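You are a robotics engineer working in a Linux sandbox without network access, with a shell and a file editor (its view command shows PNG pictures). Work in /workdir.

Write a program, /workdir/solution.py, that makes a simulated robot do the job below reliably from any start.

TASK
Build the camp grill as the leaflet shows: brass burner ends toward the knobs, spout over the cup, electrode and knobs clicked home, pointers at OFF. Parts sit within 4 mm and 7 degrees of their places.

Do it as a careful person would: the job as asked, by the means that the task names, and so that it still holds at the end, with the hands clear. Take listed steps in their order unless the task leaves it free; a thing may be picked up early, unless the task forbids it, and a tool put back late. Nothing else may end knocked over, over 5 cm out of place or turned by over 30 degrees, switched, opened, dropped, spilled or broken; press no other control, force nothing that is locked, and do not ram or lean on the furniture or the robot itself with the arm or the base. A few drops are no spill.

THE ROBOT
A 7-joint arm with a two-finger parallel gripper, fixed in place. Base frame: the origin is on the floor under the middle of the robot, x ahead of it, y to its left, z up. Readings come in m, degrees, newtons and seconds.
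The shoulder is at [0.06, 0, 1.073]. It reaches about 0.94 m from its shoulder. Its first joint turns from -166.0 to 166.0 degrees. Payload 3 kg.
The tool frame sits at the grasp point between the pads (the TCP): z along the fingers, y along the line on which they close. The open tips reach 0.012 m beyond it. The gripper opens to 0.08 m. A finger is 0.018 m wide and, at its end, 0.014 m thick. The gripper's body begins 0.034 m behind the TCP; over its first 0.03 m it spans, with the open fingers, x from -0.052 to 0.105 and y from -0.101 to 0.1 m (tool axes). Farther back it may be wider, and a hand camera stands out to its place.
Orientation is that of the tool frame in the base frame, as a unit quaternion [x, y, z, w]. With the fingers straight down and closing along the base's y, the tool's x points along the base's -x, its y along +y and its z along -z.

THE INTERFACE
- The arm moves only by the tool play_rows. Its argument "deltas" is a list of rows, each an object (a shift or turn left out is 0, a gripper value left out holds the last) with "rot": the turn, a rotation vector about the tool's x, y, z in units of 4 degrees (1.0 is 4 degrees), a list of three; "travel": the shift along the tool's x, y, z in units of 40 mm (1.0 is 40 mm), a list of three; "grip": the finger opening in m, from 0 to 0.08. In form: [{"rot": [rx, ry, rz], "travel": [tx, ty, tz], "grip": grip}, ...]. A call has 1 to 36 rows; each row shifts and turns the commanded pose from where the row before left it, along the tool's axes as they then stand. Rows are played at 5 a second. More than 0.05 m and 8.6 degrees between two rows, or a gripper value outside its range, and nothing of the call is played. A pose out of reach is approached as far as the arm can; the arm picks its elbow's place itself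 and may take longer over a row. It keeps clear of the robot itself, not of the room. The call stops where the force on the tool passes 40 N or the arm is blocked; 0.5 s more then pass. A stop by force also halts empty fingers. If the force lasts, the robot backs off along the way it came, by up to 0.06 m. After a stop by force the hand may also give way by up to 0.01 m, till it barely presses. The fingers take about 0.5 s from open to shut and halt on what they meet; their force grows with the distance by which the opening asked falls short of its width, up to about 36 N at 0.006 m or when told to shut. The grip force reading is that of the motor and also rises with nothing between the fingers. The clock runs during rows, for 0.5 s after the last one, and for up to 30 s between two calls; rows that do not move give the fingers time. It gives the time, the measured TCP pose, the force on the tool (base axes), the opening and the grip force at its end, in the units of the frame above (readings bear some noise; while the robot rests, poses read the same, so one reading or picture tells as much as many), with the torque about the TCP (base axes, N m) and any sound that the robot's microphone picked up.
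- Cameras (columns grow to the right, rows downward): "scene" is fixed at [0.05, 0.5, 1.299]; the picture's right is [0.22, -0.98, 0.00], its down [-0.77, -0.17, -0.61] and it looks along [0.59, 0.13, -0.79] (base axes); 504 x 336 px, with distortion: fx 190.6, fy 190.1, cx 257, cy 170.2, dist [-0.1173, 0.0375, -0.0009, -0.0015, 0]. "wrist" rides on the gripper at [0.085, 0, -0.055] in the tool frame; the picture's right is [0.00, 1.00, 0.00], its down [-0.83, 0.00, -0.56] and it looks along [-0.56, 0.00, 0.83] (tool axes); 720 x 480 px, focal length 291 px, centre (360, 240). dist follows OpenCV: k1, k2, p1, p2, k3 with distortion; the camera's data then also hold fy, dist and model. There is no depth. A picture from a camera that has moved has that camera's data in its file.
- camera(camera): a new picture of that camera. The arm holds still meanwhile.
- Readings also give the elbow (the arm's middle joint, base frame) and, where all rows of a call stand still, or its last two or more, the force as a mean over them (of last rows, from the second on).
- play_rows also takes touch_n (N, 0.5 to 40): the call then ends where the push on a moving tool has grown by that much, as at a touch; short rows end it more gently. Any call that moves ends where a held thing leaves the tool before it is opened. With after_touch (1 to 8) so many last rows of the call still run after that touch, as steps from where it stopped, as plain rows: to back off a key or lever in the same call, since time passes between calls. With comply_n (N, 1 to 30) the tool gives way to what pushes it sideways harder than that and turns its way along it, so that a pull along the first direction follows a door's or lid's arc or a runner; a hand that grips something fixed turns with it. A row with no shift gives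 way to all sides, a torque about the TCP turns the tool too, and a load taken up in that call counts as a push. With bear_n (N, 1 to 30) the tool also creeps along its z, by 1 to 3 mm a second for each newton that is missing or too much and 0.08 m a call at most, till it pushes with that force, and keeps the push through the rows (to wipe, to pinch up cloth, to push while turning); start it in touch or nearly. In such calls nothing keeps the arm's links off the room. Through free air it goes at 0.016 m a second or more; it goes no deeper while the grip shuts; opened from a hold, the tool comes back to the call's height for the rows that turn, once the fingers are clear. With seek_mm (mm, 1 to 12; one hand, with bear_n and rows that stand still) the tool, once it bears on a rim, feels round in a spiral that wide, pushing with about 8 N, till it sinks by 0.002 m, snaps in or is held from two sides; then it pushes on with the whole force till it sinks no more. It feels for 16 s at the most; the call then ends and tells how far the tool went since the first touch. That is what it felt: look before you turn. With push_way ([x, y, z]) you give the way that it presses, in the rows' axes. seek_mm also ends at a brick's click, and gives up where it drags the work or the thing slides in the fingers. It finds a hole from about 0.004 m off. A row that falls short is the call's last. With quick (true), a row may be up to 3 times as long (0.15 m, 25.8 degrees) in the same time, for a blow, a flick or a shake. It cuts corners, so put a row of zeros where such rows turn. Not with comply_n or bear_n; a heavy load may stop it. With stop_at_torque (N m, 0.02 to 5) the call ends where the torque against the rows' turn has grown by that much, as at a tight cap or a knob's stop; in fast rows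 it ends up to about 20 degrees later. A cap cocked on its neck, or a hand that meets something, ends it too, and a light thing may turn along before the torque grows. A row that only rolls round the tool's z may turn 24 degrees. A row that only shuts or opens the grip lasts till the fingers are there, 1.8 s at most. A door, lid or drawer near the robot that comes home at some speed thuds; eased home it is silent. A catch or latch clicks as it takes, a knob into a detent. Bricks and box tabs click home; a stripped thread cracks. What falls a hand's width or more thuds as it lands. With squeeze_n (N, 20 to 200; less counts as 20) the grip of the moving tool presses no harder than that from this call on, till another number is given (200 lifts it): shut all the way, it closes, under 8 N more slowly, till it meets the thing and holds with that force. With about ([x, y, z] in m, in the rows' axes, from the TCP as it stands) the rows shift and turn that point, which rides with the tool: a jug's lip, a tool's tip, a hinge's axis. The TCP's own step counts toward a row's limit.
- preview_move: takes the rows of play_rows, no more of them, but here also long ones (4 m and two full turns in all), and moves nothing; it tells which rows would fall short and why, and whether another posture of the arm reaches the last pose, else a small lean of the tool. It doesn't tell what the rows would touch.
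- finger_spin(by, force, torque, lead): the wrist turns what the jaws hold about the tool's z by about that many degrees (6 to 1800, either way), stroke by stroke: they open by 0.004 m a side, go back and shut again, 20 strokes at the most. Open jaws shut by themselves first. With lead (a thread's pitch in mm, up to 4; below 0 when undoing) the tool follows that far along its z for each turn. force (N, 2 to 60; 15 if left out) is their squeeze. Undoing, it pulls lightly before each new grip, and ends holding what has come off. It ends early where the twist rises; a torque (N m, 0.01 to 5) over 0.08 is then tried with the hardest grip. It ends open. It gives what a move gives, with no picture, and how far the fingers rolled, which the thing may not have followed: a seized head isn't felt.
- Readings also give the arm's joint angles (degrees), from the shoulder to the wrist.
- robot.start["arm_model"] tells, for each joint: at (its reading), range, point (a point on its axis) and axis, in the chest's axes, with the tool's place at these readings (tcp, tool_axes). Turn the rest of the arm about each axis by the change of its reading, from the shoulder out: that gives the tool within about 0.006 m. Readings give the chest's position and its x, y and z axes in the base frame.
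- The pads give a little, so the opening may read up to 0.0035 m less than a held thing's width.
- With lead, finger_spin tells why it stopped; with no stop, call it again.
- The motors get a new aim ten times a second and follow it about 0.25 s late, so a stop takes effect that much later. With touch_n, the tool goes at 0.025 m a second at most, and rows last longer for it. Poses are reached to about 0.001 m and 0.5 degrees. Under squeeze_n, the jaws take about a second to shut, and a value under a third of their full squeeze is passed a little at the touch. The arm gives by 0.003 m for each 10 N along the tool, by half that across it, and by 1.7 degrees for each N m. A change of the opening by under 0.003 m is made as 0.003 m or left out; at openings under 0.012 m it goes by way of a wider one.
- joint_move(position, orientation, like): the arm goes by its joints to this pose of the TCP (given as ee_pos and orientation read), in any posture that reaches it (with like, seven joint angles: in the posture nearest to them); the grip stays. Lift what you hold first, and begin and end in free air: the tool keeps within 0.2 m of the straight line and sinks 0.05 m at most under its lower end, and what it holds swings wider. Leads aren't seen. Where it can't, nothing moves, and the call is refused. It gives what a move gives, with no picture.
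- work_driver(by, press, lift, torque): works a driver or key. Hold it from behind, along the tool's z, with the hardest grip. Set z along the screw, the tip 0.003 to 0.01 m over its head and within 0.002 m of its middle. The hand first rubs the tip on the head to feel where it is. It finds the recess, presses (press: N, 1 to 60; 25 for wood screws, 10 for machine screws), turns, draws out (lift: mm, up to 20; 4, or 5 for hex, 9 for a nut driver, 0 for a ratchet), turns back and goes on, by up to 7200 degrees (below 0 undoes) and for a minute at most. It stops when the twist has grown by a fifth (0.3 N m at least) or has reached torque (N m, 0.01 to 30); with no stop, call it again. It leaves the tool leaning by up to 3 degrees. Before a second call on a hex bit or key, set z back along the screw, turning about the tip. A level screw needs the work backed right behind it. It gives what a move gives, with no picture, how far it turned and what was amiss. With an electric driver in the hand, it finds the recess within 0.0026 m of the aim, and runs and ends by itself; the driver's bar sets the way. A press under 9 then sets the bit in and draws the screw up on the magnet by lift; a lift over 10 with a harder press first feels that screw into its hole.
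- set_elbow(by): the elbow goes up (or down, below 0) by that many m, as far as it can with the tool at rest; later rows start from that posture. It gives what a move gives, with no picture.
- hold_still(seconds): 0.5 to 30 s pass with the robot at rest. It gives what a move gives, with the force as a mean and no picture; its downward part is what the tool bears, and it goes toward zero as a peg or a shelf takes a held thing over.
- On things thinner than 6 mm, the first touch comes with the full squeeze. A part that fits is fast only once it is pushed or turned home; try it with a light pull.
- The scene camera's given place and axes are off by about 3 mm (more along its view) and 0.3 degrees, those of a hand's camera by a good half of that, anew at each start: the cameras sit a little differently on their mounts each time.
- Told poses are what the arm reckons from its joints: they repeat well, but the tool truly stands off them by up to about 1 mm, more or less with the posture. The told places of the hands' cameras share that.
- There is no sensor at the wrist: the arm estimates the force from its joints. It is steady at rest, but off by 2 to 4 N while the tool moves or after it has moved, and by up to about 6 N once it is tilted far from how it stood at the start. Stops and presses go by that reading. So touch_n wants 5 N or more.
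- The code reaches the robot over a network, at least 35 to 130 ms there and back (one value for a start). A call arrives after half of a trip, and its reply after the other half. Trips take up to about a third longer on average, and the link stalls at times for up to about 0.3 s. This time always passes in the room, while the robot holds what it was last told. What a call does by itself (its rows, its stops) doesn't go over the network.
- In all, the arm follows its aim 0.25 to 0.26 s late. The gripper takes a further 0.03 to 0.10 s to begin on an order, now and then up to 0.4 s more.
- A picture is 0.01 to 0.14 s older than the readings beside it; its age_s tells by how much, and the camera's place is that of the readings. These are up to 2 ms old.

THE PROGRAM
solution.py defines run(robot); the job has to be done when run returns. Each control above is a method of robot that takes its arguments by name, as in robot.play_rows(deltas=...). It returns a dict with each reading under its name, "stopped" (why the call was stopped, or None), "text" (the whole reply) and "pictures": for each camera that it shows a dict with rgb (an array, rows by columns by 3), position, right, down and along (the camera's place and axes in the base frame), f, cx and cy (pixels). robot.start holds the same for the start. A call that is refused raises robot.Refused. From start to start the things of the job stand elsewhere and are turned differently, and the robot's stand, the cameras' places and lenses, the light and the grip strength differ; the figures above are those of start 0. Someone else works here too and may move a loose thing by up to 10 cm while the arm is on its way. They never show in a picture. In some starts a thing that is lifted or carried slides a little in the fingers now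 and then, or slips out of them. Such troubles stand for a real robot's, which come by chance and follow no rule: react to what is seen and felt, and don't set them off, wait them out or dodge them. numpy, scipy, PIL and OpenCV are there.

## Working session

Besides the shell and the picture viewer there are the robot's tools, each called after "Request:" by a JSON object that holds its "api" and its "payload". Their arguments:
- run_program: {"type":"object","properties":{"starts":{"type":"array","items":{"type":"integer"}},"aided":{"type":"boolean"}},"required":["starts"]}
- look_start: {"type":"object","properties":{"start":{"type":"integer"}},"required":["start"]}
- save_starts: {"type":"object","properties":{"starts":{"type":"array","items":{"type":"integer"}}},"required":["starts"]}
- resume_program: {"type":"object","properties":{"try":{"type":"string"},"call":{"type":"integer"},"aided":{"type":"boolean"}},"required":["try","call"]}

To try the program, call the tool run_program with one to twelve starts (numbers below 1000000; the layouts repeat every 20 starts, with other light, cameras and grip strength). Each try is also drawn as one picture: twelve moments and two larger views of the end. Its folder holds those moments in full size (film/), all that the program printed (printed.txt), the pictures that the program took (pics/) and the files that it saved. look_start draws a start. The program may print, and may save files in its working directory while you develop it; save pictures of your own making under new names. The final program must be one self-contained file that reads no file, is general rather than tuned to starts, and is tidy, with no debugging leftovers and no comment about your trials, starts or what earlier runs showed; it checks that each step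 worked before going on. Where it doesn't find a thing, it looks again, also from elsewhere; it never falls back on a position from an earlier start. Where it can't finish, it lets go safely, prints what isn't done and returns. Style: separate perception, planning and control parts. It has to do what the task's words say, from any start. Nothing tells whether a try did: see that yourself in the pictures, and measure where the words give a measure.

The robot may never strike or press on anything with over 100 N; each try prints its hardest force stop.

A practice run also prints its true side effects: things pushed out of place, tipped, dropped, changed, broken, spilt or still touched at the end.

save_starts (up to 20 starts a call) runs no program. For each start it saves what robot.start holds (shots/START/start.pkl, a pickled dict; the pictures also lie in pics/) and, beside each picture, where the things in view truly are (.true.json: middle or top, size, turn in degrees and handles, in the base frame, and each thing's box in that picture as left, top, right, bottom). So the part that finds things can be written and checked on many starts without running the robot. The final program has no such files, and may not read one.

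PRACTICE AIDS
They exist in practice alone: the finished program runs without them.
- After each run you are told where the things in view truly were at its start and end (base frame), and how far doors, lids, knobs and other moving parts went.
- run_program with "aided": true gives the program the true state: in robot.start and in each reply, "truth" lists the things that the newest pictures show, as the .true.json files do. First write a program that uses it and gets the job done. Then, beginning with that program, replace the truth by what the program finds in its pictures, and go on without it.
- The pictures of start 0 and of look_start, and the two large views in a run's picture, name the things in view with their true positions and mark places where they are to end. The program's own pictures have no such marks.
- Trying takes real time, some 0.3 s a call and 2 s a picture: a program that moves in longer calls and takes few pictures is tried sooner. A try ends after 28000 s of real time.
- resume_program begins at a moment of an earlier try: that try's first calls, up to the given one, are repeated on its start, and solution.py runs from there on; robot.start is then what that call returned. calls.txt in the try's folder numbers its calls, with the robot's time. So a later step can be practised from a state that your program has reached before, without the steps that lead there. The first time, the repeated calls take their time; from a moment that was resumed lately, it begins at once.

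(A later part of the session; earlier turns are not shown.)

```bash
cd /workdir && cat src/50_kinematics.py src/60_planner.py
```

```text
# ----------------------------------------------------------------------------
# Planning: the arm's kinematics
# ----------------------------------------------------------------------------

class Kinematics:
    """The arm as seven turning axes; works on many postures at once."""

    def __init__(self, model, chest):
        self.zero = np.array(model["at"], float)
        self.low, self.high = np.array(model["range"], float).T
        self.axes = unit(model["axis"])
        self.anchors = 1000 * (np.array(model["point"]) + chest)
        rotation = Rotation.from_matrix(np.array(model["tool_axes"]).T).as_matrix()
        self.home = frame(rotation, 1000 * (np.array(model["tcp"]) + chest))
        self.cross = np.cross(np.eye(3)[None], self.axes[:, None])

    def forward(self, joints):
        """Tool poses, and a point on each joint's axis with its direction."""
        angles = np.radians(np.atleast_2d(joints) - self.zero)
        rotation = np.tile(np.eye(3), (len(angles), 1, 1))
        position = np.zeros((len(angles), 3))
        anchors, axes = [], []
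        for k in range(7):
            anchors.append(rotation @ self.anchors[k] + position)
            axes.append(rotation @ self.axes[k])
            angle = angles[:, k, None, None]
            cross = self.cross[k]
            rotation = rotation @ (np.eye(3) + np.sin(angle) * cross + (1 - np.cos(angle)) * (cross @ cross))
            position = anchors[-1] - rotation @ self.anchors[k]
        poses = np.tile(np.eye(4), (len(angles), 1, 1))
        poses[:, :3, :3] = rotation @ self.home[:3, :3]
        poses[:, :3, 3] = rotation @ self.home[:3, 3] + position
        return poses, np.stack(anchors, 1), np.stack(axes, 1)

    def refine(self, targets, joints, steps=40, margin=3.0):
        """Joint angles for the targets near the given ones, and how far each falls short."""
        targets, joints = np.asarray(targets), np.array(joints, float)
        for step in range(steps + 1):
            poses, anchors, axes = self.forward(joints)
            swing = Rotation.from_matrix(targets[:, :3, :3] @ poses[:, :3, :3].transpose(0, 2, 1)).as_rotvec()
            error = np.c_[(targets[:, :3, 3] - poses[:, :3, 3]) / 300, swing]
            if step == steps:
                return joints, 300 * np.linalg.norm(error, axis=1)
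            jacobian = np.concatenate([np.cross(axes, poses[:, None, :3, 3] - anchors) / 300, axes], 2)
            room = np.minimum(joints - self.low, self.high - joints) - margin
            give = np.clip(room / 15, 0.05, 1.0)[:, :, None] * jacobian
            solver = give @ np.linalg.inv(jacobian.transpose(0, 2, 1) @ give + 1e-3 * np.eye(6))
            wish = np.zeros_like(joints)
            if step < steps - 10:
                wish[:, 2] = -0.3 * np.radians(joints[:, 2])
                wish += np.radians(np.clip(self.low + 25 - joints, 0, None) - np.clip(joints - self.high + 25, 0, None))
            change = wish + (solver @ (error - (wish[:, None] @ jacobian)[:, 0])[:, :, None])[:, :, 0]
            change /= np.maximum(1, np.abs(change).max(1, keepdims=True) / 0.35)
            joints = np.clip(joints + np.degrees(change), self.low + margin, self.high - margin)

    def solve(self, targets):
        """Elbow-up postures for the targets, and how far each falls short."""
        targets = np.asarray(targets)
        offset = targets[:, :3, 3] - 200 * targets[:, :3, 2] - self.anchors[0]
        seeds = np.tile([0.0, 15, 0, 115, 0, 50, 0], (len(targets), 1))
        seeds[:, 0] = np.degrees(np.arctan2(offset[:, 1], offset[:, 0]))
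        heading = np.degrees(np.arctan2(-targets[:, 0, 1], targets[:, 1, 1]))
        middle = (self.low[6] + self.high[6]) / 2
        seeds[:, 6] = np.clip(middle + wrap(seeds[:, 0] - heading - middle), self.low[6] + 5, self.high[6] - 5)
        return self.refine(targets, seeds)

    def strain(self, joints):
        """Zero for an easy posture; grows near the joints' ends and at full stretch."""
        room = np.minimum(joints - self.low, self.high - joints)
        cramped = (np.clip(1 - room / 20, 0, None) ** 2).sum(-1)
        stretched = np.clip((55 - joints[..., 3]) / 20, 0, None) ** 2
        return cramped + stretched + 0.3 * (joints[..., 2] / 60) ** 2 + 0.1 * (joints[..., 6] / 180) ** 2
# ----------------------------------------------------------------------------
# Planning: grips, viewpoints and routes
# ----------------------------------------------------------------------------

RELEASE_GAP = 3.5
FINGER_PLAY = {14: 0.0, 9: 0.2, 5: 0.8, 3: 3.0}     # spare opening before a grip, and its cost


@dataclass(eq=False)
class Place:
    """Where a part may be put: a seat, or a stopover from which it can be gripped better."""
    host: Thing
    local: np.ndarray
    entry: float = 0.0
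    seat: int = None
    cost: float = 0.0

    @property
    def pose(self):
        return self.host.pose @ self.local


@dataclass
class Plan:
    """How to take a part and where to put it, or else the way to slide it free."""
    grip: Grip
    opening: float
    cost: float
    place: Place = None
    way: list = None


def cost_of(plan):
    return plan.cost if plan else np.inf


def is_roomy(plan):
    return plan is not None and plan.opening > plan.grip.width + 4


def way_out(tool):
    """The steepest direction in which open fingers can leave what lies between them."""
    return unit(UP - tool[2, 1] * tool[:3, 1] - 1e-3 * tool[:3, 2])


def steepness(tools):
    """The cost of tool poses that are not upright; most of it goes to jaws that don't close level."""
    return (1 + tools[..., 2, 2]) + 3 * np.abs(tools[..., 2, 1])


def heading_of(tool):
    return np.degrees(np.arctan2(-tool[0, 1], tool[1, 1]))


def spread(toll, start):
    """The least sum of tolls from the start to each cell of a grid."""
    distance = np.full(toll.shape, np.inf)
    distance[start] = 0
    for _ in range(max(toll.shape)):
        distance = np.minimum(distance, minimum_filter(distance, 3) + toll)
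        for axis in range(toll.ndim):
            distance = np.minimum(distance, minimum_filter(distance, np.eye(toll.ndim, dtype=int)[axis] * 2 + 1) + 0.7 * toll)
    return distance


def trace_back(distance, end):
    """The cells from the start to the end."""
    way = [np.array(end)]
    while distance[tuple(way[0])] > 0:
        near = np.clip(way[0] + grid_of(*[(-1, 0, 1)] * distance.ndim).astype(int), 0, np.array(distance.shape) - 1)
        way.insert(0, near[distance[tuple(near.T)].argmin()])
    return way


class Planner:
    """Chooses tool poses that the arm reaches and that keep the hand clear of things."""

    def __init__(self, kinematics, world):
        self.kinematics, self.world = kinematics, world
        self.hand, self.coarse_hand = hand_shape().skin(4), hand_shape().skin(14)
        self.shut_fingers = finger_shape(0.1).skin(2)

    def relief(self, *left_out):
        return Relief(self.world.others(*left_out), yaw_of(self.world.one(FIREBOX).pose))

    def fingers(self, opening):
        return self.shut_fingers + np.sign(self.shut_fingers[:, 1:2]) * (0, opening / 2, 0)

    def body(self, opening, load=None):
        """Points on all that travels with the tool; load is a shape with its pose in the tool frame."""
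        points = [self.coarse_hand, self.fingers(opening)[::12]]
        return np.vstack(points + ([apply(load[1], load[0].skin(12))] if load else []))

    def finger_risk(self, relief, tool, opening):
        """How near the fingers come to things at this pose and on their way out."""
        way = way_out(tool)
        poses = [shift(*step * way) @ tool for step in ((0, 15, 30) if way[2] < 0.99 else (0,))]
        tight = relief.room(poses, self.fingers(opening), 0, 1, 2, 4).min(1) < 0.4
        return np.inf if tight[0] else np.dot((1.0, 0.6, 0.3), tight[1:])

    def hand_risk(self, relief, poses):
        near, far = relief.room(poses, self.hand, 2, 7)
        return np.where(near < 1.5, np.inf, np.clip(1 - far / 8, 0, 1))

    def effort(self, relief, poses):
        """Postures for the poses and their strain, which is endless where the arm can't go."""
        joints, short = self.kinematics.solve(poses)
        _, anchors, _ = self.kinematics.forward(joints)
        blocked = short > 0.5
        for share in (0.0, 0.3, 0.6):
            link = anchors[:, 4] + share * (anchors[:, 3] - anchors[:, 4])
            blocked |= relief.room([shift(*point) for point in link], [(0, 0, 0)], 70)[0] < 75
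        return joints, np.where(blocked, np.inf, self.kinematics.strain(joints))

    def _rate(self, relief, poses, costs):
        """Adds the hand's risk and the arm's strain to the costs; also gives the postures."""
        costs = np.where(poses[:, 2, 2] > 0.1, np.inf, costs)
        joints = np.zeros((len(poses), 7))
        for measure in ("hand", "arm"):
            good = np.isfinite(costs)
            if good.any() and measure == "hand":
                costs[good] += self.hand_risk(relief, poses[good])
            elif good.any():
                joints[good], strain = self.effort(relief, poses[good])
                ways = [shift(*50 * way_out(pose) + 20 * UP) for pose in poses[good]]
                costs[good] += strain + self.effort(relief, ways @ poses[good])[1]
        return costs, joints

    def _rate_grips(self, relief, holds, costs):
        """The same for pairs of a part's pose and a grip, both at rest and tipped up."""
        if any(grip.tilt for _, grip in holds):
            costs = self._rate(relief, np.array([raised(pose @ tipped(grip.tilt) @ grip.tool, 30)
                                                 for pose, grip in holds]), costs)[0]
        return self._rate(relief, np.array([pose @ grip.tool for pose, grip in holds]), costs)

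    def usable(self, thing, grips):
        """The likeliest grips that come from above as the thing now lies, and don't run into it."""
        def clear(grip):
            shape, way = thing.kind.shape, way_out(thing.pose @ grip.tool) @ thing.pose[:3, :3]
            fingers = apply(grip.tool, self.fingers(grip.width + 3)[::5])
            return not shape.touches(apply(grip.tool, self.hand), 3) and (
                shape.touches(fingers, 0) or not any(shape.touches(fingers + back * way, 0) for back in (8, 16, 30)))

        grips = sorted((grip for grip in grips if (thing.pose @ grip.tool)[2, 2] < -0.25),
                       key=lambda grip: grip.cost + steepness(thing.pose @ grip.tool))
        return [grip for grip in grips[:240] if clear(grip)]

    def picks(self, relief, thing, grips):
        """The grips that can be had where the thing lies: (grip, opening, cost, posture)."""
        grips = self.usable(thing, grips)
        if not grips:
            return []
        tools = np.array([thing.pose @ grip.tool for grip in grips])
        options = np.array([[self.finger_risk(relief, tool, min(grip.width + play, 80)) + cost
                             for play, cost in FINGER_PLAY.items()] for grip, tool in zip(grips, tools)])
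        options[np.isinf(options[:, -1])] = np.inf
        openings = np.array(list(FINGER_PLAY))[options.argmin(1)] + [grip.width for grip in grips]
        costs = options.min(1) + steepness(tools) + [grip.cost for grip in grips]
        costs, joints = self._rate_grips(relief, [(thing.pose, grip) for grip in grips], costs)
        return [pick for pick in zip(grips, openings, costs, joints) if np.isfinite(pick[2])]

    def plans(self, relief, picks, places):
        """Yields the ways to put a part at one of the places after one of the picks, about best first."""
        pairs = [(pick, place, place.pose @ pick[0].result.tool) for pick, place in product(picks, places)]
        pairs = sorted(((pick[2] + place.cost + steepness(tool), pick, place, tool) for pick, place, tool in pairs
                        if tool[2, 2] < 0.1), key=lambda pair: pair[0])
        for first in range(0, len(pairs), 500):
            costs, picks, places, tools = zip(*pairs[first:first + 500])
            costs = [cost + self.finger_risk(relief, tool, pick[0].result.width + RELEASE_GAP)
                     for cost, pick, tool in zip(costs, picks, tools)]
            costs, joints = self._rate_grips(relief, [(place.pose, pick[0].result) for pick, place in zip(picks, places)], costs)
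            costs += np.abs(joints - [pick[3] for pick in picks])[:, 4:].sum(1) / 300
            for k in np.argsort(costs)[:np.isfinite(costs).sum()]:
                yield Plan(*picks[k][:2], costs[k], places[k])

    def seating(self, thing, relief=None):
        """The best plan that takes the thing straight to a free seat, if there is one."""
        kind, relief = thing.kind, relief or self.relief(thing)
        seats = [Place(self.world.one(FIREBOX), pose, kind.entry, seat) for seat in self.world.free_seats(kind)
                 for pose in turned_alike(kind, kind.seats[seat])]
        return next(self.plans(relief, self.picks(relief, thing, kind.grips), seats), None)

    def stands(self, relief, thing):
        """The stands on the grill from which the thing could go on to a seat."""
        kind, firebox = thing.kind, self.world.one(FIREBOX)
        rooms = relief.room([firebox.pose @ stand for stand in kind.stands], kind.shape.skin(6), 3)[0]
        onward = [(stand, self.seating(Thing(kind, firebox.pose @ stand), relief))
                  for stand, room in zip(kind.stands, rooms) if room > -2 - kind.entry * kind.round]
        return [Place(firebox, pose, kind.entry * kind.round, cost=plan.cost) for stand, plan in onward if plan
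                for pose in turned_alike(kind, stand)]

    def open_spots(self, relief, thing):
        """For each tray and the plate, the point of its floor with the most room round it."""
        for host in self.world.things:
            if host.kind.floor and host is not thing and tilt_of(host.pose) < 3:
                points = grid_of(*np.outer(host.kind.shape.hull.max(0)[:2], np.linspace(-0.7, 0.7, 9)), (host.kind.floor,))
                rooms = relief.room([host.pose @ shift(*point) for point in points], [(0, 0, 2)], 20, 30, 40, 55, 70)
                yield host, points[((rooms > 0).sum(0) - np.hypot(*points.T[:2]) / 200).argmax()]

    def lay_downs(self, relief, thing):
        """Open places where the thing can be let go so that it comes to rest as near upright as may be."""
        shape, turns = thing.kind.shape, []
        rests = [(thing.pose[:3, :3] @ rest[2, :3], round(tilt_of(rest))) for rest in thing.kind.rests]
        for tilt in {tilt for _, tilt in rests if tilt < tilt_of(thing.pose) + 30}:
            top = max((top for top, its_tilt in rests if its_tilt == tilt), key=lambda top: top[2])
            angle = np.degrees(np.arccos(np.clip(top[2], -1, 1)))
            for short in (0, 14, 28)[:1 + 2 * int(angle > 45)]:
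                pose = turn(*unit(np.cross(top, UP)) * (angle - short)) @ thing.pose
                turns.append((turn(z=-yaw_of(pose)) @ pose, tilt / 12 + short / 12))
        places = [Place(host, shift(*spot[:2]) @ resting_on(spot[2], shape, turn(z=yaw) @ pose), cost=cost)
                  for host, spot in self.open_spots(relief, thing) for pose, cost in turns for yaw in ALL_ROUND]
        rooms = relief.room([place.pose for place in places], shape.skin(10), 6)[0] if places else []
        return [replace(place, local=raised(place.local, fall), cost=place.cost + fall / 2)
                for place, room in zip(places, rooms) if room > -2 for fall in (0, 8, 16)]

    def setting_down(self, thing, relief=None):
        """The best plan that lays the thing down in an open place, if there is one."""
        relief = relief or self.relief(thing)
        picks = self.picks(relief, thing, [*thing.kind.grips, *thing.kind.spare_grips])
        return next(self.plans(relief, picks, self.lay_downs(relief, thing)), None) if picks else None

    def best_plan(self, thing, relief=None):
        """Straight to a seat with a roomy grip if that can be; else a slide, a tight grip or a stopover."""
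        kind, relief = thing.kind, relief or self.relief(thing)
        plan = self.seating(thing, relief)
        if not is_roomy(plan) and kind.presses and not self.picks(relief, thing, kind.spare_grips):
            plan = self.slide(relief, thing) or plan
        if plan is None and kind.stands:
            grips = kind.grips if kind.round else [*kind.grips, *kind.spare_grips]
            plan = next(self.plans(relief, self.picks(relief, thing, grips), self.stands(relief, thing)), None)
        return plan or self.setting_down(thing, relief)

    def hindrance(self, thing):
        """The small loose part without which the thing could be gripped much better, if there is one."""
        def distance(part):
            return np.linalg.norm(apply(thing.pose, thing.kind.shape.points) - part.middle, axis=1).min()

        near = [part for kind in (KNOB, CUP) for part in self.world.loose(kind) if part is not thing and distance(part) < 65]
        cost = cost_of(self.best_plan(thing))
        return next((part for part in sorted(near, key=distance)
                     if cost_of(self.best_plan(thing, self.relief(thing, part))) < cost - 2 and self.setting_down(part)), None)

    def slide(self, relief, thing):
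        """For a hemmed-in thing: where to press on it, and its way to a place where it can be gripped."""
        presses = self.usable(thing, thing.kind.presses)
        if not presses:
            return None
        steps = np.arange(-30, 31) * 3.5
        moves, size = grid_of(steps, steps, (0,)), (len(steps),) * 2
        poses = np.array([shift(*move) @ thing.pose for move in moves])
        skin = thing.kind.shape.skin(14) + 2 * thing.pose[2, :3]
        rubbing = np.dot((60, 6, 1), np.array(relief.room(poses, skin, 0, 1, 4)) < 0)
        near = (rubbing < 60) | (np.linalg.norm(moves, axis=1) < 6)
        start, ways = (30, 30), []
        for press in presses:
            toll = np.full(len(poses), np.inf)
            clear = relief.room(poses[near] @ press.tool, self.body(press.width), 2)[0] > 0
            toll[near] = np.where(clear, 1 + rubbing[near], np.inf)
            toll = toll.reshape(size)
            if not np.isfinite(toll[start] + self._rate(relief, (thing.pose @ press.tool)[None], [0.0])[0][0]):
                continue
            distance = spread(toll, start)
            behind = moves[:, :2] @ (thing.middle - (thing.pose @ press.tool)[:3, 3])[:2] > -1
            reached = np.flatnonzero(np.isfinite(distance.ravel()) & (rubbing < 6) & behind)
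            total = distance.ravel()[reached] + self._cramp(relief, thing, poses[reached])
            for end in reached[np.argsort(total)[:40:8]]:
                moved = Thing(thing.kind, poses[end])
                if self.picks(relief, moved, thing.kind.spare_grips) or self.seating(moved, relief):
                    way = trace_back(distance, np.unravel_index(end, size))
                    way = [inverse(thing.pose) @ poses[np.ravel_multi_index(cell, size)] for cell in way]
                    ways.append(Plan(press, press.width, total[reached == end][0], way=way))
                    break
            if len(ways) > 1:
                break
        return min(ways, key=lambda plan: plan.cost, default=None)

    def _cramp(self, relief, thing, poses):
        """For each pose of the thing, how little room its easiest grips would have."""
        best = np.full(len(poses), np.inf)
        for grip in self.usable(thing, [*thing.kind.grips, *thing.kind.spare_grips])[:3]:
            rooms = relief.room(poses @ grip.tool, self.body(grip.width + 5), 1, 3, 6, 10)
            best = np.minimum(best, np.dot((1000, 40, 15, 5), np.array(rooms) < 0.3))
        return best

    def standoff(self, tool, distance, aside=0):
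        """The tool drawn back and to its upper or nearer side, as far as it reaches, with the open hand clear."""
        relief, way = self.relief(), way_out(tool)
        side = tool[:3, 1] * np.sign(tool[:3, 1] @ (5 * UP - unit(tool[:3, 3] * (1, 1, 0))))
        poses = np.array([shift(*share * (distance * way + aside * side)) @ tool for share in (1, 0.8, 0.6, 0.4)])
        poses[:, 2, 3] += np.maximum(0, 4 - relief.room(poses, self.body(80), 3)[0])
        return poses[np.argmax(self.effort(relief, poses)[1] < 1.5)]

    def viewpoint(self, point, distance, heading, body, pitch=-12):
        """A free tool pose with the point in clear view, as near as may be to the wishes."""
        relief = self.relief()
        ray = NOMINAL_MOUNT[:3, :3] @ unit((0, -0.15, 1))
        wishes = grid_of(np.arange(-180, 180, 15), (0, -15, 15, 30), (0, 30, 70, 120))
        poses = np.array([shift(*point) @ tool_down(heading + turned, pitch + leaned)
                          @ shift(*(-NOMINAL_MOUNT[:3, 3] - (distance + back) * ray)) for turned, leaned, back in wishes])
        costs = np.abs(wishes) @ (1 / 45, 1 / 25, 1 / 40) + self.effort(relief, poses)[1]
        costs[relief.room(poses, body, 15)[0] < 15] = np.inf
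        return poses[costs.argmin()] if np.isfinite(costs.min()) else None

    def routes(self, start, joints, goal, body, relief):
        """Ways from start to goal, lowest first: straight up, across above all things, straight down."""
        goal_joints = self.kinematics.solve([goal])[0][0]
        expected = (goal_joints - joints) @ (1, 0, 1, 0, 0, 0, -1)
        swing = expected + wrap(heading_of(goal) - heading_of(start) - expected)
        unswung = frame(turn(z=-swing)[:3, :3] @ goal[:3, :3], goal[:3, 3])
        distance, angle = gap(start, unswung)
        shares = np.linspace(0, 1, int(np.clip(max(distance / 20, (angle + abs(swing)) / 8), 2, 30)) + 1)
        inward = unit((self.kinematics.anchors[0] - (start + goal)[:3, 3] / 2) * (1, 1, 0))
        routes = []
        for bow in (0, 80, -80, 160):
            poses = np.array([blend(start, unswung, share) for share in shares])
            poses[:, :3, :3] = [turn(z=share * swing)[:3, :3] for share in shares] @ poses[:, :3, :3]
            poses[:, :3, 3] += np.outer(bow * np.sin(np.pi * shares), inward)
            lack = 12 - relief.room(poses, body, 15)[0]
            level = np.where(lack > 0, poses[:, 2, 3] + lack, 0).max()
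            poses[:, 2, 3] = np.maximum(poses[:, 2, 3], level)
            routes.append((poses[:, 2, 3].mean() + abs(bow) / 3, list(poses)))
        return [poses for _, poses in sorted(routes, key=lambda route: route[0])]
```

```bash
cd /workdir && cat src/70_arm.py src/75_scout.py
```

```text
# ----------------------------------------------------------------------------
# Control: the robot's tools in mm and degrees
# ----------------------------------------------------------------------------

class Trouble(Exception):
    """A step did not go as it should."""


class Dropped(Trouble):
    """The held thing left the fingers."""


def row_between(a, b):
    twist = to_twist(inverse(a) @ b)
    return {"travel": (twist[:3] / 40).tolist(), "rot": (twist[3:] / 4).tolist()}


class Arm:
    """Moves the tool along poses, works the fingers and takes pictures."""

    def __init__(self, robot):
        self.robot = robot
        self.kinematics = Kinematics(robot.start["arm_model"], robot.start["chest position"])
        self.lens = Lens()
        self.camera_offsets = []
        self.clicks = 0
        self._note(robot.start)

    def _note(self, reply):
        self.reply = reply
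        rotation = Rotation.from_quat(reply["orientation"]).as_matrix()
        self.pose = frame(rotation, 1000 * np.array(reply["ee_pos"]))
        self.joints = np.array(reply["joint angles"], float)
        self.opening = 1000 * reply["gripper_width"]
        self.force = np.array(reply["contact_force"], float)
        self.stopped = reply["stopped"]
        self.clicks += any(sound in str(reply.get("heard")) for sound in ("click", "snap"))

    def play(self, rows, **options):
        """Plays the rows; tells whether they ran to their end."""
        for first in range(0, len(rows), 36):
            self._note(self.robot.play_rows(deltas=rows[first:first + 36], **options))
            if "left the tool" in str(self.stopped):
                raise Dropped("a part slipped from the fingers")
            if self.stopped:
                return False
        return True

    def rows(self, poses, step, start=None):
        """Rows of at most step mm through the poses."""
        rows, last = [], self.pose if start is None else start
        for pose in poses:
            distance, angle = gap(last, pose)
            count = int(max(distance / step, angle / 8.3)) + 1
            between = [blend(last, pose, k / count) for k in range(count + 1)]
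            rows += [row_between(a, b) for a, b in zip(between[:-1], between[1:])]
            last = pose
        return rows

    def move(self, pose, step=20.0, **options):
        return self.play(self.rows([pose], step), **options)

    def can_follow(self, poses):
        rows = [row_between(a, b) for a, b in zip([self.pose, *poses], poses)]
        return "row" not in str(self.robot.preview_move(deltas=rows).get("would fall short"))

    def take_route(self, route, goal):
        """Up to the route, along it and down to the goal, with a pause at each corner."""
        rise, fall = (abs(a[2, 3] - b[2, 3]) > 3 for a, b in ((self.pose, route[0]), (route[-1], goal)))
        return self.play(self.rows(route[:1], 18) + [{}] * int(rise) + self.rows(route[1:], 35, route[0])
                         + [{}] * int(fall) + self.rows([goal], 18, route[-1]))

    def raise_elbow(self):
        self._note(self.robot.set_elbow(by=0.25))

    def take_usual_posture(self):
        """Comes back to the tool's present pose by way of the joints."""
        like = self.kinematics.solve([self.pose])[0][0].tolist()
        self._note(self.robot.joint_move(position=self.reply["ee_pos"], orientation=self.reply["orientation"], like=like))

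    def set_fingers(self, opening, **options):
        self.play([{"grip": float(np.clip(opening, 0, 80)) / 1000}], **options)

    def rest(self, seconds=0.5):
        self._note(self.robot.hold_still(seconds=seconds))

    def look(self):
        """A wrist picture. Its camera data tell the tool's pose more finely than the readings."""
        self.rest()
        picture = self.robot.camera(camera="wrist")["pictures"]["wrist"]
        axes = np.array([picture["right"], picture["down"], picture["along"]]).T
        camera = frame(Rotation.from_matrix(axes).as_matrix(), 1000 * np.array(picture["position"]))
        tool = camera @ inverse(NOMINAL_MOUNT)
        self.camera_offsets.append(tool[:3, 3] - self.pose[:3, 3])
        self.pose = shift(*-np.mean(self.camera_offsets, 0)) @ tool
        return View(picture, self.pose, self.opening, self.lens)
# ----------------------------------------------------------------------------
# Control: travelling and looking
# ----------------------------------------------------------------------------

SHOULDER = np.array([60.0, 0.0, 0.0])
SURVEY_SPOTS = ((12, 400), (12, 570), (45, 570), (78, 570), (78, 400), (45, 400))    # bearing, range
SURVEY_HEIGHT = 1080.0


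def camera_at(position, heading, pitch):
    """The tool pose that has the camera at this position."""
    return shift(*position) @ tool_down(heading, pitch) @ shift(*-NOMINAL_MOUNT[:3, 3])


def bearing(angle):
    return turn(z=angle)[:3, 0]


class Amiss(Trouble):
    """A trouble that calls for a new look at a certain thing."""

    def __init__(self, thing, how="is not where it should be"):
        super().__init__(f"the {thing.kind.name} {how}")
        self.thing = thing


class Scout:
    """Takes the tool and its load through free air, and keeps the world up to date."""

    def __init__(self, arm, world, planner):
        self.arm, self.world, self.planner = arm, world, planner
        self.load, self.hold = None, None       # the held thing and its pose in the tool frame
        self.grip = None                        # how it was taken

    def body(self):
        return self.planner.body(self.arm.opening, self.load and (self.load.kind.shape, self.hold))

    def travel(self, goal):
        """Goes to the goal; an empty arm that has wound itself up is first unwound high over the table."""
        if abs(self.arm.joints[2]) > 75 and not self.load:
            self._go(camera_at(SHOULDER + 500 * bearing(45) + 1220 * UP, 45, 0))
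            with suppress(self.arm.robot.Refused):
                self.arm.take_usual_posture()
        self._go(goal)

    def _go(self, goal):
        arm = self.arm
        if max(gap(arm.pose, goal)) < 4:
            return
        for route in self.planner.routes(arm.pose, arm.joints, goal, self.body(), self.planner.relief()):
            if arm.can_follow([*route, goal]):
                if not arm.take_route(route, goal) or gap(arm.pose, goal)[0] > 10:
                    raise Trouble("the arm was stopped on its way")
                if abs(arm.joints[2]) > 20:
                    arm.raise_elbow()
                return
        raise Trouble("the arm found no way")

    def look(self):
        """A picture; it also tells how a load now sits in the fingers, save the plate, which shows too little."""
        view = self.arm.look()
        if self.load and not self.grip.tilt:
            self.load.support, hold = find_in_hand(view, self.load.kind.shape, self.hold)
            self.hold = hold if self.load.support > 0.3 else self.hold
        if self.load:
            view.riders.append((self.load.kind.shape, self.hold))
        return view

    def survey(self):
        """Pictures of the whole table from above."""
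        views = []
        for angle, distance in SURVEY_SPOTS:
            pose = camera_at(SHOULDER + distance * bearing(angle) + SURVEY_HEIGHT * UP, angle, -15)
            if self.world.all(FIREBOX):
                self.travel(pose)
            elif not self.arm.move(pose, 35):
                raise Trouble("the arm was stopped on its way")
            views.append(self.look())
        return views

    def get_bearings(self):
        """Finds all things for the first time, and the camera's true place with the firebox's help."""
        arm, world = self.arm, self.world
        arm.set_fingers(80)
        arm.move(raised(arm.pose, max(0, 1050 - arm.pose[2, 3])))
        views = self.survey()
        table = [SHOULDER + distance * bearing(angle) + TABLE_TOP * UP
                 for angle, distance in grid_of(np.arange(5, 85, 1.5), np.arange(400, 750, 15))]
        arm.lens.white = table_white(views, np.array(table))
        world.find_furnishings(views)
        if not world.all(FIREBOX):
            raise Trouble("the firebox was not found")
        firebox = world.one(FIREBOX)
        close = []
        for heading in (215, 135, 45, -45):
            self.travel(camera_at(firebox.middle - 70 * bearing(heading) + 215 * UP, heading, -12))
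            close.append(self.look())
        firebox.pose = calibrate([views[2], views[5], *close], FIREBOX.shape, firebox.pose)
        for thing in world.things:
            if thing is not firebox:
                world.settle(thing, views)
        world.find_parts(views)
        for tray in world.all(PLATE_TRAY) + world.all(BURNER_TRAY):
            if world.missing():
                world.find_parts([*self.look_round(tray.middle, 260, (-50, 50)), *views])

    def look_round(self, point, distance, turns):
        """Pictures of a point from several sides."""
        views, heading = [], np.degrees(np.arctan2(point[1], point[0] - SHOULDER[0]))
        for angle in turns:
            pose = self.planner.viewpoint(point, distance, heading + angle, self.body())
            if pose is not None:
                self.travel(pose)
                views.append(self.look())
        return views

    def confirm(self, thing, views):
        if not self.world.refit(thing, views):
            raise Amiss(thing)

    def follow(self, host):
        """Checks that a thing is where it was, and looks for it if it is not; tells whether it was."""
        views = [self.look()]
        if not self.world.in_view(host, views) or self.world.refit(host, views):
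            return True
        self.arm.move(raised(self.arm.pose, 60))
        if host.kind.grips or not self.world.find_moved(host, [*views, self.look()]):
            raise Amiss(host)
        return False

    def take_stock(self, views):
        """Checks all that the views show, and looks closer at what seems amiss.

        A part that is gone is forgotten, and one that is off its seat is loose again.
        """
        world = self.world
        for thing in sorted(world.things, key=lambda thing: bool(thing.kind.grips)):
            if not world.in_view(thing, views) or world.as_noted(thing, views):
                continue
            if not thing.kind.grips:
                world.find_moved(thing, views)
                continue
            close = self.look_round(thing.middle, 150, (-45, 45)) if thing.seat is not None else views
            if thing.seat is not None:
                world.refresh(world.one(FIREBOX), close)
            if not world.refit(thing, close):
                world.things.remove(thing)
            elif not world.sits_well(thing):
                thing.seat = None

    def search(self, views, centre, half_width, needed):
        """Looks for the missing parts in the views; doubtful finds are compared from close by."""
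        world = self.world
        for kind in world.missing():
            finds = []
            for quality, pose in world.strays(kind, views, centre, half_width)[:3]:
                if kind in world.missing() and quality > WORTH_A_LOOK:
                    close = [] if quality > BEYOND_DOUBT else self.look_round(apply(pose, kind.shape.middle), 150, (-45, 45))
                    finds += world.judge(kind, [*close, *views], [pose])
                    world.add(kind, finds, BEYOND_DOUBT)
            world.add(kind, sorted(finds, key=lambda find: -find[0]), needed)

    def track_down(self, point):
        """Brings the world up to date round a point, and over the whole table if a part is still missing."""
        world = self.world
        views = self.look_round(point, 220, (0, -75, 75))
        self.take_stock(views)
        self.search(views, point, 200, SURELY_FOUND)
        if world.missing():
            views = self.survey()
            self.take_stock(views)
            world.find_furnishings(views)
            world.find_parts(views)
            self.search(views, WORK_AREA[0], 500, FOUND)
```

```bash
cd /workdir && cat src/80_hands.py src/90_job.py; cat dev/drop.py dev/collect.py dev/spy.py dev/trace.py
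```

```text
# ----------------------------------------------------------------------------
# Control: taking, sliding and putting
# ----------------------------------------------------------------------------

GIVE = 0.3      # how far the arm gives along the tool, in mm for each N


class Handler:
    """Takes parts and puts them down."""

    def __init__(self, scout):
        self.scout = scout
        self.arm, self.world, self.planner = scout.arm, scout.world, scout.planner

    def sink(self, goal, heights, touch=7, way=UP):
        """Comes down in stages, each of which takes out the error left; tells how far short a touch stopped it."""
        for height in heights:
            left = (self.arm.pose - goal)[:3, 3] @ way - height
            if left > -2 and not self.arm.move(shift(*height * way) @ goal, np.clip(left / 6, 1.2, 5), touch_n=touch):
                break
        return (self.arm.pose - goal)[:3, 3] @ way

    def rise(self, goal, way=UP):
        """Eases off along way, and goes on to the goal."""
        clear = shift(*15 * way) @ self.arm.pose
        self.arm.play(self.arm.rows([clear], 4) + self.arm.rows([goal], 12, clear))

    def withdraw(self, opening):
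        """Lets go with the fingers at this opening, and opens them fully once they are clear."""
        self.arm.set_fingers(opening)
        self.rise(self.planner.standoff(self.arm.pose, 60), way_out(self.arm.pose))
        self.arm.set_fingers(80)

    def tool_for(self, pose):
        return pose @ inverse(self.scout.hold)

    def guide(self, poses, step, touch):
        """Takes the held part through the poses."""
        self.arm.play(self.arm.rows([self.tool_for(pose) for pose in poses], step), touch_n=touch)

    def tilt_over(self, pose):
        return tilt_of(inverse(pose) @ self.arm.pose @ self.scout.hold)

    def swing(self, pose, share):
        """Tips the held plate about its far pins to this share of the grip's tilt; other parts stay as they are."""
        tilt = self.scout.grip.tilt
        if tilt:
            shares = np.linspace(min(self.tilt_over(pose) / abs(tilt), 1), share, 9)
            self.guide([raised(pose @ tipped(share * tilt), 1.5 + 2 * share) for share in shares], 15, 14)

    def aim_at(self, thing, planning):
        """Looks at the thing from ever closer; ends just above it, with the plan for it."""
        views = []
        for distance, aside in ((100, thing.kind.aside), (35, 0), (35, 0), (35, 0)):
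            plan = planning(thing)
            if plan is None:
                raise Amiss(thing, "can't be gripped where it lies")
            pose = self.planner.standoff(thing.pose @ plan.grip.tool, distance, aside)
            if len(views) > 1 and max(gap(self.arm.pose, pose)) < 8:
                break
            self.scout.travel(pose)
            if len(views) < 3:
                views.append(self.scout.look())
                self.scout.confirm(thing, views)
        return plan

    def slide(self, thing, plan):
        """Draws the thing along the plan's way with the fingertips resting on it."""
        arm, press = self.arm, thing.pose @ plan.grip.tool
        arm.set_fingers(plan.opening)
        if abs(self.sink(press, (12, 4, -5), 5)) < 3.5:
            offset = arm.pose[2, 3] - press[2, 3]
            way = [raised(thing.pose @ step @ plan.grip.tool, offset) for step in plan.way[1:]]
            arm.play(arm.rows(way, 6), bear_n=6)
            thing.pose = raised(arm.pose, -offset) @ inverse(plan.grip.tool)
        self.withdraw(plan.opening)

    def close_on(self, thing, plan):
        """Brings the fingers round the thing and shuts them."""
        arm, goal = self.arm, thing.pose @ plan.grip.tool
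        way = way_out(goal)
        arm.set_fingers(plan.opening)
        self.sink(goal, (14, 6), way=way)
        unloaded, heights = arm.force @ way, (-4,) if plan.grip.bottoms else (0, 0)
        short = self.sink(goal, heights, 6, way)
        if short > 2:
            raise Trouble(f"the fingers met something beside the {thing.kind.name}")
        if arm.force @ way - unloaded > 2 or plan.grip.tilt:
            arm.move(shift(*(0.8 if arm.stopped else 0.8 + short - heights[-1]) * way) @ arm.pose)
        arm.set_fingers(0, squeeze_n=thing.kind.squeeze)
        arm.rest()
        if not -4 < arm.opening - plan.grip.result.width < 2.5:
            raise Trouble(f"the fingers missed the {thing.kind.name}")

    def take(self, thing, planning):
        """Picks the thing up as the planning says; tells where it is to go."""
        arm, scout = self.arm, self.scout
        for _ in range(3):
            plan = self.aim_at(thing, planning)
            if plan.way is None:
                break
            self.slide(thing, plan)
        else:
            raise Trouble(f"the {thing.kind.name} did not slide free")
        self.close_on(thing, plan)
        error = (inverse(arm.pose) @ thing.pose - inverse(plan.grip.tool))[:3, 3] * (1, 0, 1)
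        scout.load, scout.grip = thing, plan.grip.result
        scout.hold = shift(*error) @ inverse(scout.grip.tool)
        thing.pose = arm.pose @ scout.hold
        self.world.things.remove(thing)
        self.swing(thing.pose, 1)
        self.rise(raised(arm.pose, 30))
        scout.look()
        return plan.place

    def hover(self, place):
        """The tool pose that has the held part over the place, clear of the host and the parts in it."""
        host = self.world.base_of(place.host)
        top = max(apply(thing.pose, thing.kind.shape.hull)[:, 2].max() for thing in [host, *self.world.seated_in(host)])
        bottom = apply(place.pose, self.scout.load.kind.shape.hull)[:, 2].min()
        return raised(self.tool_for(place.pose @ tipped(self.scout.grip.tilt)), max(place.entry + 30, top + 15 - bottom))

    def put(self, place):
        """Brings the held part to the place and lets go of it there."""
        scout, kind, tilt = self.scout, self.scout.load.kind, self.scout.grip.tilt
        host, to_seat = self.world.base_of(place.host), place.seat is not None
        for aside in (0, 0, 2, -2, 0):
            scout.travel(self.hover(place))
            if not scout.follow(host):
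                continue
            scout.travel(self.hover(place))
            self.sink(self.tool_for(place.pose @ tipped(tilt)), (place.entry + 18, place.entry + 10))
            if tilt:
                return self.lay_plate(place.pose)
            self.world.refresh(host, [scout.look()])
            aim = place.pose @ shift(y=aside * bool(place.entry))
            self.guide([aim @ pose for pose in kind.way_in if to_seat], 1.5, 12)
            if self.lower(self.tool_for(aim), place.entry, kind.push * to_seat):
                return self.release(self.arm.pose @ scout.hold)
            self.rise(raised(self.arm.pose, place.entry + 15))
        raise Trouble(f"the {kind.name} did not go in")

    def lay_plate(self, pose):
        """Swings the plate down and lets go of it; if it then isn't home, it is taken anew from there."""
        self.swing(pose, 0)
        if self.tilt_over(pose) > 8:
            self.swing(pose, 1)
            self.rise(raised(self.arm.pose, 30))
            raise Trouble("the cooking plate met something on its way down")
        if not self.arm.stopped:
            self.sink(self.tool_for(pose), (-4,))
        self.release(pose)

    def lower(self, goal, entry, push):
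        """Lowers the part into its guides, feeling round if it meets a rim; tells whether it is home."""
        arm, clicks = self.arm, self.arm.clicks
        if not entry:
            return self.sink(goal, (6, 2, -6), 5) < 10
        down = (-goal[2, :3]).tolist()
        if self.sink(goal, (entry + 5, entry + 1, 3, -5)) > max(entry - 3, 3.5):
            arm.play([{}] * 8, bear_n=push or 8, seek_mm=3, push_way=down)
        if push and arm.clicks == clicks:
            arm.play([{}] * 8, bear_n=push, push_way=down)
            arm.move(raised(arm.pose, GIVE * push))
        return -4 < arm.pose[2, 3] - goal[2, 3] < max(3, entry / 3) and (not push or arm.clicks > clicks)

    def put_back(self):
        """Sets the held part down where it came from."""
        pose, tilt = self.scout.load.pose, self.scout.grip.tilt
        self.scout.travel(raised(self.tool_for(pose @ tipped(tilt)), 35))
        if tilt:
            return self.lay_plate(pose)
        self.sink(self.tool_for(pose), (12, 4, -8))
        self.release(self.arm.pose @ self.scout.hold)

    def release(self, pose):
        """Lets go of the held part, which then should be at this pose."""
        thing, self.scout.load = self.scout.load, None
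        thing.pose = pose
        self.world.things.append(thing)
        self.withdraw(max(self.scout.grip.width, self.arm.opening) + RELEASE_GAP + 1.5)
# ----------------------------------------------------------------------------
# The job
# ----------------------------------------------------------------------------

MOST_MOVES, MOST_TROUBLES = 36, 14


class Job:
    def __init__(self, robot):
        self.arm, self.world = Arm(robot), World()
        self.planner = Planner(self.arm.kinematics, self.world)
        self.scout = Scout(self.arm, self.world, self.planner)
        self.handler = Handler(self.scout)
        self.failures = (Trouble, robot.Refused)
        self.moves = 0

    def next_part(self, kind):
        """A loose part of the kind: one that lies in the grill's way, or else the easiest."""
        if not self.world.loose(kind):
            raise Trouble(f"no {kind.name} was found")
        on_grill = self.world.lying_on(self.world.one(FIREBOX))
        return min(self.world.loose(kind), key=lambda thing: (thing not in on_grill, cost_of(self.planner.seating(thing))))

    def advance(self, thing):
        """Takes a part to its seat or to a stopover, or clears the way to it."""
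        hindrance = None
        if not is_roomy(self.planner.seating(thing)):
            self.scout.take_stock(self.scout.look_round(thing.middle, 160, (-45, 45)))
            if thing not in self.world.things:
                raise Amiss(thing)
            hindrance = self.planner.hindrance(thing)
        if hindrance:
            self.move(hindrance, self.planner.setting_down)
        else:
            self.move(thing, self.planner.best_plan)

    def move(self, thing, planning):
        """Takes a part to where the planning says, and checks the outcome."""
        world = self.world
        self.moves += 1
        place = self.handler.take(thing, planning)
        self.handler.put(place)
        views = [self.scout.look()]
        world.refresh(world.base_of(place.host), views)
        thing.seat = place.seat
        if not world.as_noted(thing, views):
            raise Amiss(thing)
        if thing.kind is PLATE:
            self.inspect()
        print(f"{thing.kind.name} {'set down on the way' if thing.seat is None else 'in place'}")

    def empty_hand(self):
        if self.scout.load:
            self.handler.put_back()
        else:
            self.handler.withdraw(self.arm.opening + 4)

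    def recover(self, trouble):
        """Empties the hand, gets clear and finds out anew how things stand."""
        point = trouble.thing.middle if isinstance(trouble, Amiss) else np.array([*self.arm.pose[:2, 3], TABLE_TOP + 20])
        self.empty_hand()
        self.scout.track_down(point)

    def undone(self):
        return [kind for kind in ORDER if self.world.free_seats(kind)]

    def inspect(self):
        """Looks the grill over from three sides; parts that don't sit right are loose again."""
        self.scout.take_stock(self.scout.look_round(self.world.one(FIREBOX).middle, 230, (-70, 70, 0)))

    def build(self):
        """Works through the leaflet's steps; tells whether all are done."""
        trouble = None
        for _ in range(MOST_TROUBLES):
            try:
                if not self.world.all(FIREBOX):
                    self.scout.get_bearings()
                elif trouble:
                    self.recover(trouble)
                while self.undone():
                    if self.moves == MOST_MOVES:
                        return False
                    self.advance(self.next_part(self.undone()[0]))
                self.inspect()
                if self.undone():
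                    raise Trouble(f"the {self.undone()[0].name} is out of place")
                return True
            except self.failures as error:
                print(error)
                trouble = error
                if isinstance(error, Dropped):
                    self.scout.load = None
        return False

    def give_up(self):
        """Sets down what is held and takes the hand away."""
        try:
            if self.world.all(FIREBOX):
                self.empty_hand()
        except self.failures as error:
            print(error)
        print("not done:", ", ".join(kind.name for kind in self.undone()) or "the last check")


def run(robot):
    job = Job(robot)
    if job.build():
        print("the grill is built")
    else:
        job.give_up()
# practice only: lets go of a part on purpose, to exercise the recovery
import random, zlib
DROP_CHANCE=globals().get('DROP_CHANCE',{})
MOST_TROUBLES=16
_dropped=set()
_put=Handler.put
def _drop_put(self,place):
    s=self.scout; kind=s.load.kind; key=(kind.name,len(self.world.free_seats(kind)))
    rng=random.Random(zlib.crc32(repr((key,np.round(self.world.one(FIREBOX).pose[:2,3],2).tolist(),globals().get('DROP_SEED',0))).encode()))
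    if key not in _dropped and rng.random()<DROP_CHANCE.get(kind.name,0):
        _dropped.add(key); arm=self.arm; goal=self.hover(place); share=rng.choice([0,rng.random(),rng.random(),rng.random(),1.0])
        route=next(r for r in self.planner.routes(arm.pose,arm.joints,goal,s.body(),self.planner.relief()) if arm.can_follow([*r,goal]))
        part=route[:max(1,round(share*len(route)))]
        if share>0: arm.take_route(part,part[-1])
        _say('DROP',kind.name,'%.2f'%share,(arm.pose@s.hold)[:3,3])
        arm._note(arm.robot.play_rows(deltas=[{'grip':min(arm.opening+8,80)/1000}])); arm.rest(1)
        raise Dropped('let go on purpose: '+kind.name)
    return _put(self,place)
Handler.put=_drop_put
# a part that fails again and again is written off, so that the try goes on with the others
MOST_TROUBLES,MOST_MOVES=40,60
_KINDS=globals().get('KINDS',ORDER); _skip={}; _tries={}
_free=World.free_seats
Job.undone=lambda s:[k for k in _KINDS if len(s.world.free_seats(k))>_skip.get(k.name,0)]
_next=Job.next_part
def _next_part(s,kind):
    key=(kind.name,len(s.world.free_seats(kind)),_skip.get(kind.name,0)); _tries[key]=_tries.get(key,0)+1
    if _tries[key]>7 or (_tries[key]>2 and sum("can't be gripped" in l or 'was found' in l for l in _LOG[-40:] if '>> ' in l and kind.name in l)>1):
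        _skip[kind.name]=len(s.world.free_seats(kind)); raise Trouble('WRITTEN OFF '+kind.name)
    return _next(s,kind)
Job.next_part=_next_part
# practice only: lets go of each part on its way and takes pictures of where it lands
import random, zlib
_KD={'burner tube':BURNER,'flame shield':SHIELD,'long wind guard':LONG_GUARD,'short wind guard':SHORT_GUARD,'small grease cup':CUP,'camp grill knob':KNOB,'white spark electrode':ELECTRODE}
def _collect(job):
    arm,world,scout,planner,h=job.arm,job.world,job.scout,job.planner,job.handler
    scout.get_bearings(); fb=world.one(FIREBOX); spent=[]
    rng=random.Random(zlib.crc32(repr(np.round(fb.pose[:2,3],2).tolist()).encode()))
    seat_first=rng.choice(SEAT_FIRST)
    for kind in (ELECTRODE,BURNER,BURNER,SHIELD,SHIELD,CUP,KNOB,KNOB):
      try:
        if kind in ORDER[:seat_first]:
            while world.free_seats(kind): job.advance(job.next_part(kind))
            continue
        inside=[t for t in spent if t in world.lying_on(fb)]
        planning=lambda t: planner.best_plan(t,planner.relief(t,*inside))
        thing=min((t for t in world.loose(kind) if t not in spent),key=lambda t:cost_of(planner.seating(t)))
        place=h.take(thing,planning); goal=h.hover(place); share=rng.uniform(0.1,1.05)
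        route=next(r for r in planner.routes(arm.pose,arm.joints,goal,scout.body(),planner.relief()) if arm.can_follow([*r,goal]))
        part=route[:max(1,round(share*len(route)))]; arm.take_route(part,part[-1])
        at=(arm.pose@scout.hold)[:3,3]; first=len(_S.views)
        arm._note(arm.robot.play_rows(deltas=[{'grip':min(arm.opening+8,80)/1000}])); arm.rest(1); scout.load=None
        point=np.array([*arm.pose[:2,3],TABLE_TOP+20]); h.withdraw(arm.opening+4)
        views=scout.look_round(point,220,(0,-75,75))
        def true():
            for w in _S.views[:first-1:-1]:
                c=[t for t in w['truth'] or [] if _KD.get(t['name']) is kind and all(np.linalg.norm(np.array(t['centre'])*1e3-o.middle)>8 for o in world.all(kind))]
                if c: return min(c,key=lambda t:np.linalg.norm(np.array(t['centre'])*1e3-at))
        t=true(); close=[]
        if t: close=scout.look_round(np.array(t['centre'])*1e3,150,(-45,45)); t=true()
        _S.notes.append(dict(kind=kind.name,share=share,at=at,point=point,first=first,far=len(views),close=len(close),truth=t,world=[(o.kind.name,o.pose.copy(),o.seat) for o in world.things]))
        _say('>> ',kind.name[:5],t and t['tilt'])
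        if t and close:
            c=shift(*np.array(t['centre'])*1e3); back=shift(*-kind.shape.middle)
            guesses=[c@turn(z=t['yaw']+a)@turn(x=s*t['tilt'])@back for a in range(0,360,90 if kind in (BURNER,SHIELD) else 20) for s in (1,-1)]
            guesses+=[c@turn(z=t['yaw'])@turn(y=s*t['tilt'])@back for s in (1,-1)]
            poses=[fit_pose(close,kind.shape,g,FALLEN,(5,3,2),world.others()) for g in guesses]
            thing.pose=max(poses,key=lambda p:edge_support(close,kind.shape,p,world.others())[0]-gap(p@inverse(back),c)[0]/30)
            world.things.append(thing); spent.append(thing)
      except (Trouble,arm.robot.Refused,StopIteration,ValueError) as e:
        _say('>> ',kind.name[:5],repr(e)[:40])
        if isinstance(e,Dropped): scout.load=None
        job.empty_hand()
    return True
Job.build=_collect
import pickle, time
class Spy:
    """development only: logs calls, pictures and truth"""
    def __init__(s,robot):
        s.r=robot; s.start=robot.start; s.Refused=robot.Refused; s.calls=[]; s.truth=robot.start.get('truth'); s.views=[]; s.notes=[]
    def __getattr__(s,name):
        f=getattr(s.r,name)
        def call(**kw):
            rep=f(**kw)
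            if rep.get('truth'): s.truth=rep['truth']
            s.calls.append((name,kw,{k:v for k,v in rep.items() if k!='pictures'}))
            return rep
        return call
    def save(s):
        pickle.dump(dict(views=s.views,calls=s.calls,notes=s.notes,start={k:v for k,v in s.start.items() if k!='pictures'}),open('log.pkl','wb'))
_look=Arm.look
def _spy_look(self):
    v=_look(self); s=self.robot
    v.index=len(s.views)
    s.views.append(dict(jpg=cv2.imencode('.png',v.rgb)[1],f=v.focal,cx=v.centre[0]+.5,cy=v.centre[1]+.5,tool=v.tool.copy(),opening=v.opening,mount=v.lens.mount.copy(),white=v.lens.white.copy(),truth=s.truth,joints=self.joints,call=len(s.calls)))
    return v
Arm.look=_spy_look
import traceback
_LOG=[]
def _say(*a):
    _LOG.append(f'[{len(_S.calls)}|v{len(_S.views)-1}] '+' '.join(str(x) for x in a))
np.set_printoptions(precision=1,suppress=True,linewidth=200)
def _wrap(cls,name,after=None,before=None):
    f=getattr(cls,name)
    def g(self,*a,**k):
        b=before(self,*a,**k) if before else None
        r=f(self,*a,**k)
        if after: after(self,r,b,*a,**k)
        return r
    setattr(cls,name,g)
_wrap(World,'refit',before=lambda s,t,*a,**k:t.pose.copy(),after=lambda s,r,b,t,*a,**k:_say('refit',t.kind.name,'%.2f'%t.support,to_twist(inverse(b)@t.pose),'z%.1f'%t.pose[2,3]))
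def _look_after(s,r,b):
    _S.views[-1]['world']=[(t.kind.name,t.pose.copy(),t.seat) for t in s.world.things]
    if s.load:
        _S.views[-1]['load']=(s.load.kind.name,s.hold.copy(),b)
        _say('hold','%.2f'%s.load.support,to_twist(s.hold@inverse(b)),'o%.1f'%s.arm.opening,'F',s.arm.force)
_wrap(Scout,'look',before=lambda s:None if s.hold is None else s.hold.copy(),after=_look_after)
_wrap(Handler,'sink',after=lambda s,r,b,goal,h,*a,**k:_say('sink',h[-1],'err',(s.arm.pose-goal)[:3,3],rotation_vector(inverse(goal)@s.arm.pose),'F',s.arm.force,str(s.arm.stopped)[:30]))
_wrap(Handler,'swing',after=lambda s,r,b,p,o:s.scout.grip.tilt and _say('swing',o,s.scout.grip.tilt,to_twist(inverse(p)@s.arm.pose@s.scout.hold),'o%.1f'%s.arm.opening,'F',s.arm.force,str(s.arm.stopped)[:30]))
_wrap(Handler,'guide',after=lambda s,r,b,p,*a:len(p)==5 and _say('guide',to_twist(inverse(p[-1])@s.arm.pose@s.scout.hold),'F',s.arm.force,str(s.arm.stopped)[:30]))
_wrap(Planner,'best_plan',after=lambda s,r,b,t,*a:_say('plan',t.kind.name,r and ('%.1f o%.1f w%.1f'%(r.cost,r.opening,r.grip.width),r.grip.tool[:3,3],'h%.0f'%heading_of(t.pose@r.grip.tool),'p%.0f'%(180-tilt_of(t.pose@r.grip.tool)),r.way and len(r.way),r.place and (r.place.host.kind.name,r.place.seat,round(tilt_of(r.place.pose))))))
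_wrap(Planner,'hindrance',after=lambda s,r,b,t:_say('hindrance',r and r.kind.name))
_wrap(Arm,'take_usual_posture',after=lambda s,r,b:_say('unwound',s.joints.round(),s.stopped))
_wrap(Handler,'close_on',after=lambda s,r,b,t,p:_say('closed o%.1f'%s.arm.opening,'F',s.arm.force))
_wrap(Handler,'lower',after=lambda s,r,b,g,*a:_say('lower',r,'short %.1f'%(s.arm.pose[2,3]-g[2,3]),'clicks',s.arm.clicks))
_wrap(Scout,'travel',after=lambda s,r,b,*a:abs(s.arm.joints[2])>25 and _say('q',s.arm.joints.round().astype(int)))
def _truth(kind=None): return [(t['centre'],t['yaw'],t['tilt']) for t in _S.truth or [] if t['name'].split()[-1] in kind.name+' tube'*(kind is BURNER)]
_wrap(World,'strays',after=lambda s,r,b,k,*a:_say('stray',k.name,[('%.2f'%q,apply(p,k.shape.middle),'%.0f %.0f'%(yaw_of(p),tilt_of(p))) for q,p in r[:3]],'TRUE',_truth(k)))
_wrap(World,'find_moved',after=lambda s,r,b,t,*a:_say('moved',t.kind.name,r,t.pose[:3,3]))
_wrap(Job,'recover',before=lambda s,t:_say('RECOVER',t,s.scout.load and s.scout.load.kind.name,s.arm.pose[:3,3],s.arm.stopped))
def _inst(s,r,b,t,*a):
    if t.seat is not None: _say('seat',t.kind.name,apply(inverse(s.world.seat_pose(t.kind,t.seat)),t.middle)-t.kind.shape.middle)
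_wrap(Job,'move',after=_inst)
MOST_TROUBLES=6
_print=print
def print(*a):
    _say('>>',*a)
_run=run
def run(robot):
    global _S
    _S=Spy(robot); t0=time.process_time()
    try: _run(_S)
    except Exception: _say(traceback.format_exc()); _print(traceback.format_exc()[-300:])
    finally:
        _print(' | '.join(l.split('>> ')[1].replace('let go on purpose:','DROP').replace('set down on the way','down').replace('is not where it should be','amiss').replace("can't be gripped where it lies",'NOGRIP').replace('the ','').replace('wind guard','') for l in _LOG if '>> ' in l and 'in place' not in l)[:900])
        _say('cpu %.0f'%(time.process_time()-t0)); open('trace.txt','w').write('\n'.join(_LOG)+'\n'); _S.save()
```

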